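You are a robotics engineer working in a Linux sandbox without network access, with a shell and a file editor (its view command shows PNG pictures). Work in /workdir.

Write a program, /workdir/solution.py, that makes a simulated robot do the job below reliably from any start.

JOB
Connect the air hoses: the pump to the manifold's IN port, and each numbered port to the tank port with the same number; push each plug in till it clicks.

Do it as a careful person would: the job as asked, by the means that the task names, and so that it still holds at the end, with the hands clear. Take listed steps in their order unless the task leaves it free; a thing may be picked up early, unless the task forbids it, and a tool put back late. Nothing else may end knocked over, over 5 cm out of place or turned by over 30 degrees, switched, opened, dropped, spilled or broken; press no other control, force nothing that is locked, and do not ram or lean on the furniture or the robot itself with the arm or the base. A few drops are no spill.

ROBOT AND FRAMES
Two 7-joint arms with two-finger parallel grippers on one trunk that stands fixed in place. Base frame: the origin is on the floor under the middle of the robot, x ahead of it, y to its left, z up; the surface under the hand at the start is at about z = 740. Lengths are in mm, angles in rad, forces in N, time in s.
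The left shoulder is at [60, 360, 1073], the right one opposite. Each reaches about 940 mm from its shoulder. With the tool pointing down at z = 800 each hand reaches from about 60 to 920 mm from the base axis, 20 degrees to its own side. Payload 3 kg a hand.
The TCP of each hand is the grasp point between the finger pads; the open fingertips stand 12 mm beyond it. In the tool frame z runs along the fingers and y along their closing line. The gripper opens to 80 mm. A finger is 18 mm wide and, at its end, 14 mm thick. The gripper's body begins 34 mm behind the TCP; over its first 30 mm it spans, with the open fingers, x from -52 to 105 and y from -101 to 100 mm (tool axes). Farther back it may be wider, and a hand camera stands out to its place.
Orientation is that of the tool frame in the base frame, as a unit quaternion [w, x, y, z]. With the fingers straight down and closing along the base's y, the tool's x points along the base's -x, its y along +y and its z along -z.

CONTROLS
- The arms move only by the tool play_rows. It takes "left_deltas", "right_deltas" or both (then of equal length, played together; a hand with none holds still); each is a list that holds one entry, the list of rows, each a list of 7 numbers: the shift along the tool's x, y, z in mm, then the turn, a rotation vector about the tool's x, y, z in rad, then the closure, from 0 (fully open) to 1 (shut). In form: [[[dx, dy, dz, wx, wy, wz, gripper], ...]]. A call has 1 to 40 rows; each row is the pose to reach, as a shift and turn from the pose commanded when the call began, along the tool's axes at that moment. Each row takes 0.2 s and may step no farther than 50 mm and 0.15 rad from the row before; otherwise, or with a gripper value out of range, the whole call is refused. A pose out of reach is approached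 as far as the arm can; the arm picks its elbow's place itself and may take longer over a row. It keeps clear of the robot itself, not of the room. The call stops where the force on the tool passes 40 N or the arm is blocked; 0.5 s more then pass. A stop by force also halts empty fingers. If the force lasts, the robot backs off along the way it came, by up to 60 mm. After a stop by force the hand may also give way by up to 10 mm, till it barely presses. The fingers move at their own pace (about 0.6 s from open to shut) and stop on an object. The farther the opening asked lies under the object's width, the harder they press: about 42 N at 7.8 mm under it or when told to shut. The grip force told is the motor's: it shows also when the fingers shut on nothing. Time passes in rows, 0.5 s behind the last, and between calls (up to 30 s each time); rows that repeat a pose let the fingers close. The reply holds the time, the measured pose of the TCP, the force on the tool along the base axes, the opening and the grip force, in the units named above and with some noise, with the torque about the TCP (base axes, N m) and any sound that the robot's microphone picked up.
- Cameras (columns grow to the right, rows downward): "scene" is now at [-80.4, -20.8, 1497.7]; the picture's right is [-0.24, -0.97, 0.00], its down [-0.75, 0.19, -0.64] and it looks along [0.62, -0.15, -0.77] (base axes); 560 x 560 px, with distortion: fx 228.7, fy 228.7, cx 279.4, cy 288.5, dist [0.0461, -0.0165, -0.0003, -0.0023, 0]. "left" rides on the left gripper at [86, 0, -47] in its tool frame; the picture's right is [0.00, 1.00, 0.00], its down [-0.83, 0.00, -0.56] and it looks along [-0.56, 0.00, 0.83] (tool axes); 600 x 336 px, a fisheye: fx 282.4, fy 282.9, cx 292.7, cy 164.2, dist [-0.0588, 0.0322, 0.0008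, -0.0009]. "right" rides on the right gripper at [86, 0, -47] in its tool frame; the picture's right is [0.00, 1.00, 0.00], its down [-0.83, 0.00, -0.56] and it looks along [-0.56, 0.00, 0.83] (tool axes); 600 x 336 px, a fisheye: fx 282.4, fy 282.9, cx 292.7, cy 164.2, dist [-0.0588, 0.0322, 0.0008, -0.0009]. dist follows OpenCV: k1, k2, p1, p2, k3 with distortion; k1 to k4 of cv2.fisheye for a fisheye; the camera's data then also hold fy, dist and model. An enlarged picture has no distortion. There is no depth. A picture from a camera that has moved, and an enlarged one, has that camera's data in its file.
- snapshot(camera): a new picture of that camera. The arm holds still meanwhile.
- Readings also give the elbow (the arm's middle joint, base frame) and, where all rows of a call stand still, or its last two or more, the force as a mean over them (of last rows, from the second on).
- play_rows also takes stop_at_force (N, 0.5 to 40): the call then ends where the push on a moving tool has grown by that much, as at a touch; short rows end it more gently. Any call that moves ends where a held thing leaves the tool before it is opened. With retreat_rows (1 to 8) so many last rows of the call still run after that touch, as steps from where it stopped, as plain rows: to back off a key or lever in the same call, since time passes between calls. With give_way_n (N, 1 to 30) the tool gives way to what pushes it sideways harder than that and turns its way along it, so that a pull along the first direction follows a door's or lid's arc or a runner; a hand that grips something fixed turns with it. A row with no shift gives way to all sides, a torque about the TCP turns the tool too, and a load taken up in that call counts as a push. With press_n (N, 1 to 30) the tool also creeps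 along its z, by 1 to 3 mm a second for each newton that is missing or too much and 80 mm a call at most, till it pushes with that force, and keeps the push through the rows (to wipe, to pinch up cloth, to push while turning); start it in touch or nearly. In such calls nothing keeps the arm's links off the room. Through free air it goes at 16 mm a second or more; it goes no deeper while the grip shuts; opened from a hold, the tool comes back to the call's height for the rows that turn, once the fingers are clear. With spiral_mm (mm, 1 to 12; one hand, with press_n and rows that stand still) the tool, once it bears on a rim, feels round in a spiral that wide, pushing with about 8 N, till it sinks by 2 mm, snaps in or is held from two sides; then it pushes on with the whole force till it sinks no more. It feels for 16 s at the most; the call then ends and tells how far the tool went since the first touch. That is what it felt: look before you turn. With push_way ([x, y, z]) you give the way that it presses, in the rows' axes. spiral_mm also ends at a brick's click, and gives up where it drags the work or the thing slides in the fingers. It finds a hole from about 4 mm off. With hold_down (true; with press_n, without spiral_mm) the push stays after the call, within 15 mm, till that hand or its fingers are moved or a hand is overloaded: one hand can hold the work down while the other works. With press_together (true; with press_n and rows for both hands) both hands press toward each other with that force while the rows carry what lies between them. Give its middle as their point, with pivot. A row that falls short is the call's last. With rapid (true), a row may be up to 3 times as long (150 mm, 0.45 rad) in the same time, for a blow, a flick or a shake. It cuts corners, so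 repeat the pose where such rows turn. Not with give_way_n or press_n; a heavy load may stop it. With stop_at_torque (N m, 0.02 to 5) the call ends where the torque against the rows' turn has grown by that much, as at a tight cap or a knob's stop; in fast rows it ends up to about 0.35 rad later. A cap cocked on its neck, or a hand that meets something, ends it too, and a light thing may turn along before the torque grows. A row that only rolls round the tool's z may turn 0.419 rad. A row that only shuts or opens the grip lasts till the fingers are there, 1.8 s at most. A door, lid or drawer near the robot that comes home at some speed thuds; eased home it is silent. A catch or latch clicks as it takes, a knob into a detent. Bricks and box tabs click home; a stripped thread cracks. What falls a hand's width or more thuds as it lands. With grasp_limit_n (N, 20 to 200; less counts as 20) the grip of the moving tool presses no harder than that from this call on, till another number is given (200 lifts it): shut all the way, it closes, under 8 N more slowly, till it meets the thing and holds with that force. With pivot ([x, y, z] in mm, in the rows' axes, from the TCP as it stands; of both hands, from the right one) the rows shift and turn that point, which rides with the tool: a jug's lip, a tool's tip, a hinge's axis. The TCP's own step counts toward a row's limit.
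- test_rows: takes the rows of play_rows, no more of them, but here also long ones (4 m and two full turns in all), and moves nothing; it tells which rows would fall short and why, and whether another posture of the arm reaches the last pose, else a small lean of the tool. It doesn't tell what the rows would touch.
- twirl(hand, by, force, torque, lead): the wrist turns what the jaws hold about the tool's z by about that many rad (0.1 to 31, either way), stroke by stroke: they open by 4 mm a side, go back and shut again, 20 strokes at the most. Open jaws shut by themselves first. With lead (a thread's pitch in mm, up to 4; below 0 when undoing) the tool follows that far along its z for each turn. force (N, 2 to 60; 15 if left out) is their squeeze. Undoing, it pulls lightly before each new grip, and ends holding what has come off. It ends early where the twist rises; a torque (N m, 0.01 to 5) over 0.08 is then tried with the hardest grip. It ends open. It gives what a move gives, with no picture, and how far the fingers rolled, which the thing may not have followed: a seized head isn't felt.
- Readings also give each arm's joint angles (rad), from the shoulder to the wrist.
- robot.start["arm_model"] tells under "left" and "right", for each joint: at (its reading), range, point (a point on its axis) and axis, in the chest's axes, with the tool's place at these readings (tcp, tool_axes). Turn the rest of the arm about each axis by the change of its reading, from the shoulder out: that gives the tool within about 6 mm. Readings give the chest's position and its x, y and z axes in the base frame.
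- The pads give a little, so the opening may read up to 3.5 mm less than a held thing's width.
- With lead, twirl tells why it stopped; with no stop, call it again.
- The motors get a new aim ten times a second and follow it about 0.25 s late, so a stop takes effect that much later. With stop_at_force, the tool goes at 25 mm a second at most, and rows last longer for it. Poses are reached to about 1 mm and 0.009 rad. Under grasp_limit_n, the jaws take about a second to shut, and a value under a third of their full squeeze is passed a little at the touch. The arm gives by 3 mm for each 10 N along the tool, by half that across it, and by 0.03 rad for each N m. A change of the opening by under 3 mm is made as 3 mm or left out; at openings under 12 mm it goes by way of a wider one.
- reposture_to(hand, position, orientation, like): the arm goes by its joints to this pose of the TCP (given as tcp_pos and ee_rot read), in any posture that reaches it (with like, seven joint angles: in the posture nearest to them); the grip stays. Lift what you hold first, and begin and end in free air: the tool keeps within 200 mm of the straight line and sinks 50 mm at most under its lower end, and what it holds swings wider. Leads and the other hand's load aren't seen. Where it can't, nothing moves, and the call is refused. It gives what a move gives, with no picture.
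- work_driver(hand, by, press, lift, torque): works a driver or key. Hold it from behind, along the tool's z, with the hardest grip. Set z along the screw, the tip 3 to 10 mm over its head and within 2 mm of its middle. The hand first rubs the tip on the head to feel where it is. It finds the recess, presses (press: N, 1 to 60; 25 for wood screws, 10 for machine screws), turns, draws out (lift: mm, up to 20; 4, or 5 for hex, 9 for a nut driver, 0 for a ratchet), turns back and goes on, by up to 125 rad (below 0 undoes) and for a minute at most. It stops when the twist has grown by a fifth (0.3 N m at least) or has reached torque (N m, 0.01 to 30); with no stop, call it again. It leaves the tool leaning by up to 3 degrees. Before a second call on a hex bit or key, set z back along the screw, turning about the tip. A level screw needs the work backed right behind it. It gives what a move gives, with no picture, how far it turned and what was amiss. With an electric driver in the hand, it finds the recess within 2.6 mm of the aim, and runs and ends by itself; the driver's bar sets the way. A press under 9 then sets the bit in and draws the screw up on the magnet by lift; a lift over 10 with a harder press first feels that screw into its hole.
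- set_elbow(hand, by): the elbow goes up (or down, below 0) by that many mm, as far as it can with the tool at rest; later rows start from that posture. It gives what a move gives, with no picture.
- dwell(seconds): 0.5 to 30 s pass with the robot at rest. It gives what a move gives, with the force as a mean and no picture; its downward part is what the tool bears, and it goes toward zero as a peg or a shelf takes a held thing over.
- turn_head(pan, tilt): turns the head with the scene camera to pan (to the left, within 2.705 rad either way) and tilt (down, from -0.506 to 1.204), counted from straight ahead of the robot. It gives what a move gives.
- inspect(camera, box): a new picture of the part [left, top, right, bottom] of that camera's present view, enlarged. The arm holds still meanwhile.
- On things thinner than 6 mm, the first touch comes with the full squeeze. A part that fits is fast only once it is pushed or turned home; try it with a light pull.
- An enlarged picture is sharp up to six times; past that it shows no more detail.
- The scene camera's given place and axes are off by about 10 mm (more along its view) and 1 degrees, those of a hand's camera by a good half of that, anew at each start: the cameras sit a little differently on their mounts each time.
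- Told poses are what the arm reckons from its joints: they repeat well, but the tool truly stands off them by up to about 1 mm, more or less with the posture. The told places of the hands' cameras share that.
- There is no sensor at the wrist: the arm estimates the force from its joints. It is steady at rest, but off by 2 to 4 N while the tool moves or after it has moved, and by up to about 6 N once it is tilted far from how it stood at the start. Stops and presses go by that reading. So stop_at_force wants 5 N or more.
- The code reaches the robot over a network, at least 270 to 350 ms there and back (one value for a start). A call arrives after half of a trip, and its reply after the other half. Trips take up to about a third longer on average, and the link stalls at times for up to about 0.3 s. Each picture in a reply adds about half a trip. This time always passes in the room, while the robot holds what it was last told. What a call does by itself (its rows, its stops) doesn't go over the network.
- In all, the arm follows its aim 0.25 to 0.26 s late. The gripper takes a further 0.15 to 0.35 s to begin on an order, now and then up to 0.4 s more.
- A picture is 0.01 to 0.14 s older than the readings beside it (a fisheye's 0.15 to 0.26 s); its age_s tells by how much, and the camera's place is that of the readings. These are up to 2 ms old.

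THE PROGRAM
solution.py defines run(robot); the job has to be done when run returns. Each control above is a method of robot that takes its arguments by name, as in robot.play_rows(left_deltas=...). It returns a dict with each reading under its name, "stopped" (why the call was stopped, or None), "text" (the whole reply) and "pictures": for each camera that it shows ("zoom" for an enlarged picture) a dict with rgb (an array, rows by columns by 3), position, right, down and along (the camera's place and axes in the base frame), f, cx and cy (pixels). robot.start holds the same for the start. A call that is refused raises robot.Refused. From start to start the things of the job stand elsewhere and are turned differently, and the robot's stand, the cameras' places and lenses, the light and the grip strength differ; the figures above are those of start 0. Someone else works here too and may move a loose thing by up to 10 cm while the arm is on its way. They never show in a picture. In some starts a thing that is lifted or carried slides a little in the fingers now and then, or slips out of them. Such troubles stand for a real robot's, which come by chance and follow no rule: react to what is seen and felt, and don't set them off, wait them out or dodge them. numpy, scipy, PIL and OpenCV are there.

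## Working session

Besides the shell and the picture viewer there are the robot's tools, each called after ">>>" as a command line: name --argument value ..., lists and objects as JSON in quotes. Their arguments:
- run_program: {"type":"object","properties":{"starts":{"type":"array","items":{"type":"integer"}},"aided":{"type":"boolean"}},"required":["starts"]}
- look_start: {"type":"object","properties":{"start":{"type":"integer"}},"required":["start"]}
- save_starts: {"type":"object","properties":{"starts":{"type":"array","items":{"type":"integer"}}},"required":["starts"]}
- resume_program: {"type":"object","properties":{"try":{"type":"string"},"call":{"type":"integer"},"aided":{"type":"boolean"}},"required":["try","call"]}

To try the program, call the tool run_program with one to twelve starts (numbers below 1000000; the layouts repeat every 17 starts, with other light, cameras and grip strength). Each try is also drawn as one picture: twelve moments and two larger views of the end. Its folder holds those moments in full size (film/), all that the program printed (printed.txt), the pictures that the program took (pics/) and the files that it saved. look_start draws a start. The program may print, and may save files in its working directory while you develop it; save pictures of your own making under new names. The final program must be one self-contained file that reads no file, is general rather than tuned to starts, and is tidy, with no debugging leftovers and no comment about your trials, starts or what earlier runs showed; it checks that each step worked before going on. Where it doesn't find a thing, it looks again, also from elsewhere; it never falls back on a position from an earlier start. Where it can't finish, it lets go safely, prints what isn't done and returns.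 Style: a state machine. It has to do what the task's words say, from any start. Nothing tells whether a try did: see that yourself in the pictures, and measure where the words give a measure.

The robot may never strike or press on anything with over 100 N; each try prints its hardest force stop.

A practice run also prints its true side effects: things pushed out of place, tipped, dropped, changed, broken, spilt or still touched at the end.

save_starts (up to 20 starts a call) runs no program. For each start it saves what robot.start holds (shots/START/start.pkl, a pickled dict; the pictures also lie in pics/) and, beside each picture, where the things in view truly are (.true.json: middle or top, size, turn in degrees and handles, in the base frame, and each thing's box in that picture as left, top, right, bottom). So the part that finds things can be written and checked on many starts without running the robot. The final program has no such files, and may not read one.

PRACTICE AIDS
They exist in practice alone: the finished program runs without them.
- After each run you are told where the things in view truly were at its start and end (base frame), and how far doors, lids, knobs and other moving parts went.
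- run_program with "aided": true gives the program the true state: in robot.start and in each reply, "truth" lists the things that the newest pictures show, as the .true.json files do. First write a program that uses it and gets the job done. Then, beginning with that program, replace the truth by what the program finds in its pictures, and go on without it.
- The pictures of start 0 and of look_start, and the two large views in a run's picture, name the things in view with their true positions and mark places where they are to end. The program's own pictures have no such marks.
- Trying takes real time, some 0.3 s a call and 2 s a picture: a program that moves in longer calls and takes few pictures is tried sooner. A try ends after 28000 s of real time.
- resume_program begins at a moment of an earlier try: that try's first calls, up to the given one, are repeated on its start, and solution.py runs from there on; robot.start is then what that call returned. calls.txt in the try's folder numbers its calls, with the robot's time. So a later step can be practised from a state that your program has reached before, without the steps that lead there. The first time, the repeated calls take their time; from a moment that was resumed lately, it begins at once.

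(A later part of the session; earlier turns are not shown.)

```bash
cd /workdir; ls; wc -l src/*; cat mk.sh; cat tmp/mkx.sh; cat src/a_base.py
```

```text
mk.sh
pics
runs
shots
solution.py
src
start0
tmp
  203 src/a_base.py
   89 src/b_rings.py
  167 src/c_plugs.py
  195 src/d_room.py
  414 src/e_job.py
   46 src/z_debug.py
 1114 total
#!/bin/bash
cd /workdir; if [ "$1" = final ]; then cat src/[a-y]_*.py > solution.py; else cat src/[a-z]_*.py > solution.py; fi; python3 -m pyflakes solution.py 2>/dev/null; python3 -c "import ast;ast.parse(open('solution.py').read())"
cd /workdir; (cat src/[a-z]_*.py; echo "$2"; cat tmp/$1.py) > solution.py
"""Connects an air pump, a manifold and two twin tanks with push-fit hoses."""
import cv2
import numpy as np
from scipy.ndimage import median_filter
from scipy.optimize import least_squares, linear_sum_assignment
from scipy.spatial.transform import Rotation

HANDS = ('left', 'right')
UP = np.array([0., 0., 1.])
TABLE = 740.
FINGERS_DOWN = np.diag([-1., 1., -1.])


class Trouble(Exception):
    """A step did not work; the state machine looks again and tries anew."""


# ---------------------------------------------------------------- geometry

def heading(yaw):
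    return np.array([np.cos(yaw), np.sin(yaw), 0.])


def across(yaw):
    return np.array([-np.sin(yaw), np.cos(yaw), 0.])


def wrap(angle):
    return (angle + np.pi) % (2 * np.pi) - np.pi


def norm(v):
    return np.linalg.norm(v, axis=-1)


def pose(point, yaw=0., tilt=0., roll=0., gap=80.):
    """A hand's state: x, y, z, yaw, tilt (fingers forward), roll (left side up), gap."""
    return np.array([*point, yaw, tilt, roll, gap], float)


def changed(state, by=(0, 0, 0), **values):
    state = state.copy()
    state[:3] += by
    for name, value in values.items():
        state[('x', 'y', 'z', 'yaw', 'tilt', 'roll', 'gap').index(name)] = value
    return state


def axes(state):
    return Rotation.from_euler('ZXY', [state[3], state[5], -state[4]]).as_matrix() @ FINGERS_DOWN


def fill_in(last, goals, step, turn):
    """States of one or two hands through the goals, none farther than `step` and `turn` from the last."""
    states = []
    for goal in goals:
        move = goal - last
        count = int(max(norm(move[:, :3]).max() / step, norm(move[:, 3:6]).max() / turn)) + 1
        for i in range(1, count + 1):
            states.append(last + move * i / count)
            states[-1][:, 6] = goal[:, 6]
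        last = goal
    return np.array(states)


# ---------------------------------------------------------------- pictures

class View:
    """A picture and its camera; `mend` (shift, turn) corrects the camera's mounting."""

    def __init__(self, data, mend=np.zeros(6)):
        self.data = data
        self.told_axes = np.array([data['right'], data['down'], data['along']], float).T
        self.told_place = np.array(data['position'], float)
        self.place = self.told_place + self.told_axes @ mend[:3]
        self.axes = self.told_axes @ Rotation.from_rotvec(mend[3:]).as_matrix()
        self.focal = np.array([data['f'], data.get('fy', data['f'])])
        self.middle = np.array([data['cx'], data['cy']])
        self.rgb = data['rgb']

    def project(self, points):
        local = (np.asarray(points, float) - self.place) @ self.axes
        flat = local[..., :2] / np.maximum(local[..., 2:], 1e-3)
        r = norm(flat)[..., None] + 1e-9
        k = self.data.get('dist')
        if self.data.get('model') == 'fisheye':
            t = np.arctan(r)
            flat = flat * t * (1 + k[0] * t**2 + k[1] * t**4 + k[2] * t**6 + k[3] * t**8) / r
        elif k is not None:
            flat = flat * (1 + k[0] * r**2 + k[1] * r**4)
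        return flat * self.focal + self.middle

    def ray(self, pixels):
        """Lines of sight of an enlarged (undistorted) picture."""
        flat = (np.asarray(pixels, float) - self.middle) / self.focal
        rays = np.concatenate([flat, np.ones_like(flat[..., :1])], -1) @ self.axes.T
        return rays / norm(rays)[..., None]

    def hit(self, pixels, point, normal=UP):
        rays = self.ray(pixels)
        return self.place + rays * ((point - self.place) @ normal / (rays @ normal))[..., None]

    def shows(self, points, margin=0):
        pixels = self.project(points)
        return np.all((pixels >= margin) & (pixels <= np.array(self.rgb.shape[1::-1]) - 1 - margin), -1)

    def sample(self, points, image=None):
        """Colours at a two-dimensional array of points."""
        pixels = self.project(points).astype(np.float32)
        image = self.rgb.astype(np.float32) if image is None else image
        return cv2.remap(image, pixels[..., 0], pixels[..., 1], cv2.INTER_LINEAR, borderMode=cv2.BORDER_REPLICATE)


# ---------------------------------------------------------------- the robot

class Body:
    """Moves the hands through lists of states and takes enlarged pictures."""

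    def __init__(self, robot):
        self.robot = robot
        self.aim = {hand: pose((0, 0, 0)) for hand in HANDS}
        self.read(robot.start)
        self.aim = {hand: self.now[hand].copy() for hand in HANDS}
        self.lens = dict(robot.start['pictures'])
        self.mend = {camera: np.zeros(6) for camera in self.lens}
        self.mount = {}
        for hand in HANDS:
            view, tool = View(self.lens[hand]), axes(self.now[hand])
            self.mount[hand] = tool.T @ (view.place - self.now[hand][:3]), tool.T @ view.axes

    def read(self, reply):
        self.now, self.force = {}, {}
        for hand in HANDS:
            turn = Rotation.from_quat(np.roll(reply[hand + '_ee_rot'], -1)).as_matrix() @ FINGERS_DOWN
            yaw, roll, back = Rotation.from_matrix(turn).as_euler('ZXY')
            yaw = self.aim[hand][3] + wrap(yaw - self.aim[hand][3])
            self.now[hand] = pose(reply[hand + '_tcp_pos'], yaw, -back, roll, reply[hand + '_finger_gap'])
            self.force[hand] = np.array(reply[hand + '_wrist_force'])
        self.reply = reply

    def steps(self, paths, step, turn):
        return fill_in(np.array([self.aim[hand] for hand in paths]), np.stack(list(paths.values()), 1), step, turn)

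    def rows(self, hand, states):
        tool = axes(self.aim[hand])
        return [[*(tool.T @ (s[:3] - self.aim[hand][:3])).tolist(),
                 *Rotation.from_matrix(tool.T @ axes(s)).as_rotvec().tolist(),
                 float(np.clip(1 - s[6] / 80, 0, 1))] for s in states]

    def play(self, paths, step=48., turn=0.13, **options):
        """Runs {hand: [state, ...]}; returns why it stopped, or None."""
        states = self.steps(paths, step, turn)
        self.heard = ''
        while len(states):
            start = np.array([self.aim[hand] for hand in paths])
            within = norm(states[:40, :, 3:6] - start[:, 3:6]).max(1) < 2.4
            count = len(within) if within.all() else int(np.argmin(within))
            part, states = states[:count], states[count:]
            rows = {hand + '_deltas': [self.rows(hand, part[:, i])] for i, hand in enumerate(paths)}
            reply = self.robot.play_rows(**rows, **options)
            self.aim.update(zip(paths, part[-1].copy()))
            self.read(reply)
            self.heard += ' '.join(line for line in reply['text'].splitlines() if line.startswith('heard'))
            if reply['stopped']:
                for i, hand in enumerate(paths):
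                    self.aim[hand] = self.aim_after_stop(hand, start[i], part[-1, i], reply['stopped'])
                return reply['stopped']
        return None

    def aim_after_stop(self, hand, start, goal, why):
        now = self.now[hand]
        way = goal[:3] - start[:3]
        if "row's line" in why and norm(way) > 0 and np.allclose(start[3:6], goal[3:6]):
            return changed(start, way * ((now[:3] - start[:3]) @ way) / (way @ way), gap=goal[6])
        return changed(now, gap=goal[6])

    def reposture(self, hand, state, joints):
        orientation = np.roll(Rotation.from_matrix(axes(state)).as_quat(), 1)
        reply = self.robot.reposture_to(hand=hand, position=state[:3].tolist(), orientation=orientation.tolist(),
                                        like=list(joints))
        self.aim[hand] = changed(state, gap=self.aim[hand][6])
        self.read(reply)
        if reply['stopped']:
            self.aim[hand] = self.now[hand].copy()

    def camera(self, name):
        """The camera as it stands now, with its whole field of view."""
        data = self.lens[name]
        if name in HANDS:
            tool, (place, turn) = axes(self.now[name]), self.mount[name]
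            right, down, along = (tool @ turn).T
            data = dict(data, position=self.now[name][:3] + tool @ place, right=right, down=down, along=along)
        return View(data, self.mend[name])

    def look(self, name, points):
        """An enlarged picture that takes in the given points."""
        whole = self.camera(name)
        pixels = whole.project(np.reshape(points, (-1, 3)))
        size = np.array(whole.rgb.shape[1::-1])
        half = np.clip(np.ptp(pixels, axis=0).max() / 2, size.max() / 12, size.min() / 2)
        middle = np.clip((pixels.min(0) + pixels.max(0)) / 2, half, size - half)
        box = [int(round(v)) for v in (*(middle - half), *(middle + half))]
        return View(self.robot.inspect(camera=name, box=box)['pictures']['zoom'], self.mend[name])
```

```bash
cd /workdir; cat src/e_job.py
```

```text
# ---------------------------------------------------------------- the job

REST = {'left': pose((450, 400, 1050), gap=26), 'right': pose((600, -400, 1050), gap=26)}
REST_JOINTS = {'left': (0.1, -0.4, 0, 2.5, 0, 1, 0.1), 'right': (-0.07, 0, 0, 2.2, 0, 0.95, -0.07)}
# The hand holds a plug level with its fingers tilted forward, so that it stays clear of the devices.
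GRIP_TILT, GRIP_SPOT, GRIP_GAP = 0.58, -10.5, 26.
FINGER_DROP = 15.3
SEATED = NOSE - SHOULDER
TWIST = 0.26
MOST_TROUBLES = 25


def cube(centre, half):
    return centre + half * np.concatenate([np.eye(3), -np.eye(3)])


class Job:
    """A state machine: each state is a method that returns the next one."""

    def __init__(self, robot):
        self.robot, self.body = robot, Body(robot)
        self.room, self.links = None, []
        self.hoses, self.mate, self.top = [], None, None
        self.plug = self.port = self.nose = None
        self.troubles = self.spreads = 0

    def run(self):
        state = self.find_devices
        while state:
            try:
                state = state()
            except (Trouble, self.robot.Refused) as trouble:
                print(f'{state.__name__}: {trouble}')
                self.troubles += 1
                state = self.recover

    # ------------------------------------------------------------ moving and looking

    def move(self, paths, **options):
        why = self.body.play(paths, **options)
        if why:
            raise Trouble(why)

    def travel(self, goals, **options):
        """Takes the hands to their goals by ways that are clear."""
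        body = self.body
        self.move({hand: self.room.route(body.aim[hand], goal) for hand, goal in goals.items()}, **options)
        for hand, goal in goals.items():
            if norm(body.now[hand][:3] - goal[:3]) > 6 or norm(body.now[hand][3:6] - goal[3:6]) > 0.06:
                body.aim[hand] = changed(body.now[hand], gap=goal[6])
                raise Trouble(f'the {hand} hand fell short of its goal')

    def reaches(self, hand, goal):
        """Whether the hand has room at this goal and the arm gets there."""
        if self.room.clearance(goal) < 4:
            return False
        states = self.body.steps({hand: self.room.route(self.body.aim[hand], goal)}, 200, 0.6)[:, 0]
        return 'fall short' not in self.robot.test_rows(**{hand + '_deltas': [self.body.rows(hand, states)]})['text']

    def settle(self, goal):
        """Brings the right hand's measured place close to the goal, and to rest."""
        for _ in range(3):
            miss = goal[:3] - self.body.now['right'][:3]
            self.move({'right': [changed(self.body.aim['right'], 0.8 * miss)] * 2})
            if norm(goal[:3] - self.body.now['right'][:3]) < 0.35:
                break

    def park(self):
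        """Takes the hands and the elbows out of the scene camera's view."""
        goals = {hand: REST[hand] for hand in HANDS if norm(self.body.aim[hand][:6] - REST[hand][:6]) > 0.01}
        if goals and self.room:
            self.travel(goals)
        elif goals:
            self.move({hand: [goal] for hand, goal in goals.items()})
        for hand in HANDS:
            if abs(np.subtract(self.body.reply[hand + '_joint angles'], REST_JOINTS[hand])).max() > 0.35:
                self.body.reposture(hand, REST[hand], REST_JOINTS[hand])

    def scene_views(self, low, high):
        """Three enlarged pictures that cover this part of the table."""
        xs = np.clip([low[0], high[0]], 280, None)
        edges = np.linspace(low[1], high[1], 4)
        return [self.body.look('scene', [(x, y, TABLE + 10) for x in xs for y in (a, b)])
                for a, b in zip(edges, edges[1:])]

    def look_from(self, target, yaw, tilt, roll, distance, size):
        """A picture of the target from the right hand, which keeps farther off where it has no room."""
        place, turn = self.body.mount['right']
        state = pose((0, 0, 0), yaw, tilt, roll, GRIP_GAP)
        for distance in distance + np.arange(0, 200, 20):
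            state[:3] = target - axes(state) @ (place + turn[:, 2] * distance)
            if self.room.clearance(state) > 18 and state[2] > TABLE + 50:
                break
        self.travel({'right': state})
        self.move({'right': [state]})
        return self.body.look('right', cube(target, size))

    # ------------------------------------------------------------ finding the devices

    def find_devices(self):
        self.park()
        self.robot.turn_head(pan=0.12 * (0, 1, -1)[self.troubles % 3], tilt=0.85)
        self.body.lens['scene'] = self.robot.snapshot(camera='scene')['pictures']['scene']
        self.body.mend = {camera: np.zeros(6) for camera in self.body.mend}
        wider = 100 * min(self.troubles, 2)
        low, high = (480 - wider, -700 - wider), (1000 + wider, 280 + wider)
        devices, links = recognise(find_rings(self.scene_views(low, high), low, high, 0.))
        self.room = Room(devices)
        self.calibrate_hand_camera(devices[0])
        self.calibrate_scene_camera(devices)
        self.room, self.links = Room(devices), links
        return self.survey

    def calibrate_hand_camera(self, manifold):
        """Looks at the manifold's rings from several sides; solves for the camera's mounting and their place."""
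        def misfit(x):
            errors = [sight_error(view, x[:6], x[6:9] + port.offset * across(x[9]), sight * x[10], 0.3)
                      for view, port, sight in sightings]
            return np.r_[np.ravel(errors), x[:3] / 30, x[3:6] * 20, [x[8] - PORT_HEIGHT] * 20]

        sightings = []
        for turn, tilt, roll, distance in ((0, 0.58, 0, 190), (0, 0, 0, 240), (0.7, 0.3, 0, 250),
                                           (0, 0.45, 0.6, 220), (0, 0.45, -0.6, 220), (-0.7, 0.3, 0, 250)):
            view = self.look_from(manifold.centre - 15 * heading(manifold.yaw), manifold.yaw + turn, tilt, roll, distance, 120)
            rings = sorted(rings_on_face(view, manifold.centre, manifold.yaw, 130, 40), key=lambda ring: ring[1])
            if len(rings) == len(manifold.ports):
                pairs = list(zip(manifold.ports, rings))
            else:
                pairs = [(port, ring) for port in manifold.ports for ring in rings
                         if sightings and norm(ring - port.point) < 18]
            if pairs:
                sightings += [(view, port, (ring - view.place) @ view.axes) for port, ring in pairs]
                fit = least_squares(misfit, np.r_[np.zeros(6), manifold.centre, manifold.yaw, 1], loss='soft_l1', f_scale=0.3)
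                self.body.mend['right'], manifold.centre, manifold.yaw = fit.x[:6], np.r_[fit.x[6:8], PORT_HEIGHT], fit.x[9]
        if len(sightings) < 20 or np.std(fit.fun) > 1:
            raise Trouble('the views of the manifold disagree')
        self.fit = fit

    def calibrate_scene_camera(self, devices):
        """Mends the scene camera's mounting so that it sees the manifold where the hand found it."""
        def misfit(mend):
            errors = [sight_error(port.ring.view, mend, port.point, port.ring.sight, 0.02) for port in devices[0].ports]
            return np.r_[np.ravel(errors) / 0.3, mend[:3] / (10, 10, 25), mend[3:] / 0.017]

        fit = least_squares(misfit, np.zeros(6), x_scale=[1, 1, 1, 0.001, 0.001, 0.001])
        if norm(fit.fun) > 10:
            raise Trouble('the cameras disagree on the manifold\'s place')
        self.body.mend['scene'] = fit.x
        for device in devices[1:]:
            for port in device.ports:
                view = View(port.ring.view.data, fit.x)
                port.ring = Ring(view, view.place + view.axes @ port.ring.sight, port.ring.yaw)
            device.settle([(port, port.ring.spot) for port in device.ports], device.ports[0].ring.yaw)

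    # ------------------------------------------------------------ taking stock

    def survey(self):
        """Looks at the whole work and picks the next step."""
        room = self.room
        self.park()
        corners = room.point([[-110], [470]], [room.span[0] - 110, room.span[1] + 70], TABLE).reshape(-1, 3)
        low, high = corners.min(0), corners.max(0)
        views = self.scene_views(low, high)
        if not room.mat_edge:
            room.find_mat(views[1])
        rings = find_rings(views, (high[0] - 250, low[1]), high, room.yaw)
        for device in room.devices:
            for port, ring in device.find_again(rings):
                port.clicked = False
                rings.remove(ring)
        undone = [link for link in self.links if not all(port.clicked for port in link)]
        if not undone:
            return None
        begun = [link for link in undone if any(port.clicked for port in link)]
        link = (begun or undone)[0]
        anchor = next((port for port in link if port.clicked), None)
        self.top = TopView(views, low, high, room.ground)
        self.sort_hoses(anchor, 2 * len(undone) - len(begun))
        self.port = next(port for port in link if not port.clicked)
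        if anchor:
            self.plug = self.mate
        elif self.hoses:
            self.plug = self.hoses[0][0]
        else:
            self.plug = None
        if self.plug is None:
            raise Trouble('the next plug is not in sight')
        return self.spread if self.crowded() else self.pick

    def sort_hoses(self, anchor, expected):
        """Pairs the loose plugs into hoses, rearmost first, and finds the one whose other end is in `anchor`."""
        room, top, eye = self.room, self.top, self.top.views[0]
        seated = [port for device in room.devices for port in device.ports if port.clicked]
        tails = [eye.hit(eye.project(port.along(TAIL - SHOULDER)), UP * (TABLE + 8)) for port in seated]
        plugs = top.plugs(lambda spot: room.front(np.r_[spot, 0]) > 0 and all(norm(spot - t[:2]) > 15 for t in tails))
        plugs = plugs[:expected]
        ends = [plug.tail for plug in plugs] + ([tails[seated.index(anchor)]] if anchor else [])
        score = np.zeros((len(ends), len(ends)))
        for i, plug in enumerate(plugs):
            plug.course, j = top.trace(plug.tail, plug.yaw + np.pi, ends)
            if j not in (None, i):
                score[i, j] += 1 if abs(4 * len(plug.course) - HOSE_LENGTH) < 60 else 0.3
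        for hose in self.hoses:
            near = [[i for i, plug in enumerate(plugs) if norm(plug.centre - old.centre) < 15] for old in hose]
            if all(near):
                score[near[0][0], near[1][0]] += 1.5
        score += score.T
        free, pairs = set(range(len(ends))), []
        for i, j in sorted(np.argwhere(score >= 1).tolist(), key=lambda pair: -score[tuple(pair)]):
            if i != j and {i, j} <= free:
                free -= {i, j}
                pairs.append((min(i, j), max(i, j)))
        if len(free) == 2 and len(plugs) == expected:
            pairs.append(sorted(free))
        self.mate = next((plugs[i] for i, j in pairs if j == len(plugs)), None)
        self.hoses = [sorted((plugs[i], plugs[j]), key=lambda plug: room.side(plug.centre))
                      for i, j in pairs if j < len(plugs)]
        self.hoses.sort(key=lambda hose: room.front(hose[0].centre + hose[1].centre - room.origin))

    # ------------------------------------------------------------ making room

    def crowded(self):
        """The frontmost hose that has yet to be drawn out to its lane, with that lane."""
        if any(port.clicked for link in self.links for port in link) or self.spreads > 8:
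            return None
        edge = self.room.mat_edge
        lanes = (122, 178, edge + 50, edge + 105, edge + 160)
        for hose, lane in list(zip(self.hoses, lanes))[::-1]:
            if min(self.room.front(plug.centre) for plug in hose) < lane - 22:
                return hose, lane
        return None

    def top_grip(self, hand, plug):
        """A grip on the plug from straight above, or None where there is no room for one."""
        yaws = self.room.yaw + wrap(plug.yaw + np.array([0, np.pi]) - self.room.yaw)
        for yaw in sorted(yaws, key=lambda yaw: -np.sin(yaw) * (plug.centre[1] - 90 if hand == 'left' else 1)):
            grip = pose(plug.centre - 1.5 * heading(plug.yaw) + 8.5 * UP, yaw, gap=GRIP_GAP)
            if self.reaches(hand, grip):
                return grip
        return None

    def spread(self):
        hose, lane = self.crowded()
        self.spreads += 1
        plugs = dict(zip(('right', 'left'), hose))
        grips = {hand: self.top_grip(hand, plug) for hand, plug in plugs.items()}
        if any(grip is None for grip in grips.values()):
            self.rake({hand: plug.course[min(20, len(plug.course) - 1)] for hand, plug in plugs.items()}, lane)
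            return self.survey
        goals = {}
        for hand, plug in plugs.items():
            turn = wrap(self.room.yaw + (np.pi / 2 if hand == 'left' else -np.pi / 2) - plug.yaw)
            goals[hand] = pose(self.room.point(lane, self.room.side(grips[hand]), 0), grips[hand][3] + turn, gap=0)
        self.carry(grips, goals)
        return self.survey

    def carry(self, grips, goals):
        """Takes plugs from above and lays them down at their goals."""
        self.travel({hand: changed(grip, 20 * UP) for hand, grip in grips.items()})
        self.move({hand: [grip] for hand, grip in grips.items()}, step=5, stop_at_force=15)
        self.move({hand: [changed(grip, gap=0)] for hand, grip in grips.items()})
        for hand in grips:
            self.check_hold(hand)
        paths = {}
        for hand, goal in goals.items():
            down = changed(goal, z=grips[hand][2] + self.room.ground(goal) - self.room.ground(grips[hand]) + 1.5)
            paths[hand] = [changed(grips[hand], 30 * UP, gap=0), changed(down, 30 * UP), changed(down, 8 * UP), down,
                           changed(down, gap=GRIP_GAP), changed(down, 45 * UP, gap=GRIP_GAP)]
        self.move(paths, step=30)

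    def rake(self, spots, lane):
        """Sets open fingers behind a hose that lies close to the devices, and draws it forward."""
        room, starts, paths = self.room, {}, {}
        for hand, spot in spots.items():
            spot = np.r_[spot[:2], 0]
            start = pose(room.point(room.front(spot) - 17, room.side(spot), TABLE + 21.5), room.yaw, 0.48, gap=80)
            while room.clearance(start) < 3 and room.front(start) < room.front(spot) - 6:
                start = changed(start, -room.forward)
            end = changed(start, room.forward * (room.front(start) - lane + 7))
            starts[hand], paths[hand] = start, [end, changed(end, 4 * room.forward), changed(end, 4 * room.forward + 40 * UP)]
        self.travel({hand: changed(start, 15 * UP) for hand, start in starts.items()})
        self.move({hand: [start] for hand, start in starts.items()}, step=4, stop_at_force=15)
        self.move(paths, step=12)

    def check_hold(self, hand='right'):
        if not 9.5 < self.body.now[hand][6] < 14:
            raise Trouble(f'no plug is in the {hand} hand')

    # ------------------------------------------------------------ picking a plug up

    def plug_grip(self, plug):
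        yaw = self.room.yaw + 1.1 + wrap(plug.yaw - self.room.yaw - 1.1)
        point = plug.centre + GRIP_SPOT * heading(yaw)
        return pose((*point[:2], self.room.ground(point) + FINGER_DROP + 1.5), yaw, GRIP_TILT, gap=GRIP_GAP)

    def pick(self):
        room, body = self.room, self.body
        grip = self.plug_grip(self.plug)
        if not self.reaches('right', grip):
            return self.free_plug
        view = self.look_from(self.plug.centre, grip[3], -0.3, 0, 150, 60)
        top = TopView([view], self.plug.centre - 80, self.plug.centre + 80, room.ground)
        near = [plug for plug in top.plugs() if norm(plug.centre - self.plug.centre) < 15]
        if not near:
            raise Trouble('the plug is not where it was')
        plug = near[0]
        grip = self.plug_grip(plug)
        self.travel({'right': changed(grip, 10 * UP)})
        self.settle(changed(grip, 10 * UP))
        if not body.play({'right': [changed(body.aim['right'], -17 * UP)]}, step=1.5, stop_at_force=5):
            raise Trouble('the fingers met no ground')
        ground = body.now['right'][2] - FINGER_DROP
        if ground > room.ground(plug.centre) + 2.5:
            raise Trouble('something lies under the hand')
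        self.move({'right': [changed(body.aim['right'], z=body.now['right'][2] - 0.3, gap=0)] * 3})
        self.check_hold()
        now = body.now['right']
        nose = np.r_[plug.centre[:2], ground + BARREL] + NOSE * heading(plug.yaw)
        self.nose = (nose - now[:3]) @ axes(now) * (1, 0, 1)
        self.held_view('ground')
        return self.sight_port

    def free_plug(self):
        print('free plug not written')
        return self.give_up

    def held_view(self, tag):
        now = self.body.now['right']
        return self.body.look('right', cube(now[:3] + axes(now) @ self.nose - 34 * heading(now[3]), 10))

    def measure_hold(self):
        now = self.body.now['right']
        way = heading(now[3])
        guess = now[:3] + axes(now) @ self.nose + (WAIST - NOSE) * way
        waist, fit = find_barrel(self.held_view('port'), guess, way)
        self.shift = np.array([(waist - guess) @ way, (waist - guess) @ across(now[3]), (waist - guess)[2]]), fit
        waist -= way * ((waist - guess) @ way) / 2
        self.nose = (waist + (NOSE - WAIST) * way - now[:3]) @ axes(now)

    # ------------------------------------------------------------ pushing it in

    def nose_at(self, point, roll=0.):
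        """The hand's state with the plug's nose at this point, in line with the port."""
        state = pose(point, self.port.device.yaw, GRIP_TILT, roll, gap=0)
        return changed(state, -axes(state) @ self.nose)

    def sight_port(self):
        """Looks past the held plug at the port."""
        port, body = self.port, self.body
        other = next(p for link in self.links if port in link for p in link if p is not port)
        side = np.sign(self.room.side(other.point) - self.room.side(port.point))
        stand = self.nose_at(port.along(-15) + 50 * side * across(port.device.yaw) + 22 * UP)
        self.travel({'right': stand}, step=30)
        self.move({'right': [stand]})
        self.check_hold()
        view = body.look('right', cube(port.point, 25))
        rings = rings_on_face(view, port.point, port.device.yaw, 20, 20)
        if not rings:
            raise Trouble('the port is not where it was')
        self.measure_hold()
        self.seen = rings[0] - port.point
        port.device.centre = port.device.centre + rings[0] - port.point
        return self.push

    def push(self):
        """Pushes the plug home, twisting it to and fro so that the push stays too light to shift the device."""
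        port, body = self.port, self.body
        way = heading(port.device.yaw)
        lean = max((0, 0.12, -0.12, 0.24, -0.24), key=lambda lean: min(5, self.room.clearance(
            [self.nose_at(port.along(SEATED - 6), lean + sign * TWIST) for sign in (1, -1)])))
        self.move({'right': [self.nose_at(port.along(-12) + 22 * UP), self.nose_at(port.along(-8), lean)]}, step=20)
        self.settle(self.nose_at(port.along(-3), lean))
        self.held_view('aligned')
        offset = body.aim['right'][:3] - self.nose_at(port.along(-3), lean)[:3]
        rest, depth = body.force['right'] @ way, -3.
        feed = 1. if len(port.device.ports) > 1 else 0.6
        for _ in range(40):
            load = rest - body.force['right'] @ way
            step = feed * np.clip((9 - load) / 4, 0, 1)
            swing = (0.5, 1, 0.5, 0, -0.5, -1, -0.5, 0)
            self.move({'right': [self.nose_at(port.along(depth + step * (i + 1) / 8) + offset, lean + TWIST * s)
                                 for i, s in enumerate(swing)]}, turn=0.14)
            depth += step
            now = body.now['right']
            miss = now[:3] + axes(now) @ self.nose - port.point
            self.note_push(depth, miss, load)
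            if 'snap' in body.heard:
                port.clicked = True
                return self.release
            if miss @ way > SEATED + 5:
                break
        raise Trouble('the plug did not click')

    def release(self):
        now = changed(self.body.now['right'], gap=0)
        self.nose = None
        away = changed(now, 45 * UP - 15 * heading(now[3]), gap=GRIP_GAP)
        self.move({'right': [now, changed(now, gap=GRIP_GAP), away, changed(away, 10 * UP, roll=0)]}, step=20)
        return self.survey

    # ------------------------------------------------------------ when a step fails

    def recover(self):
        return self.give_up

    def give_up(self):
        print('not done')
        return None


def run(robot):
    Job(robot).run()
```

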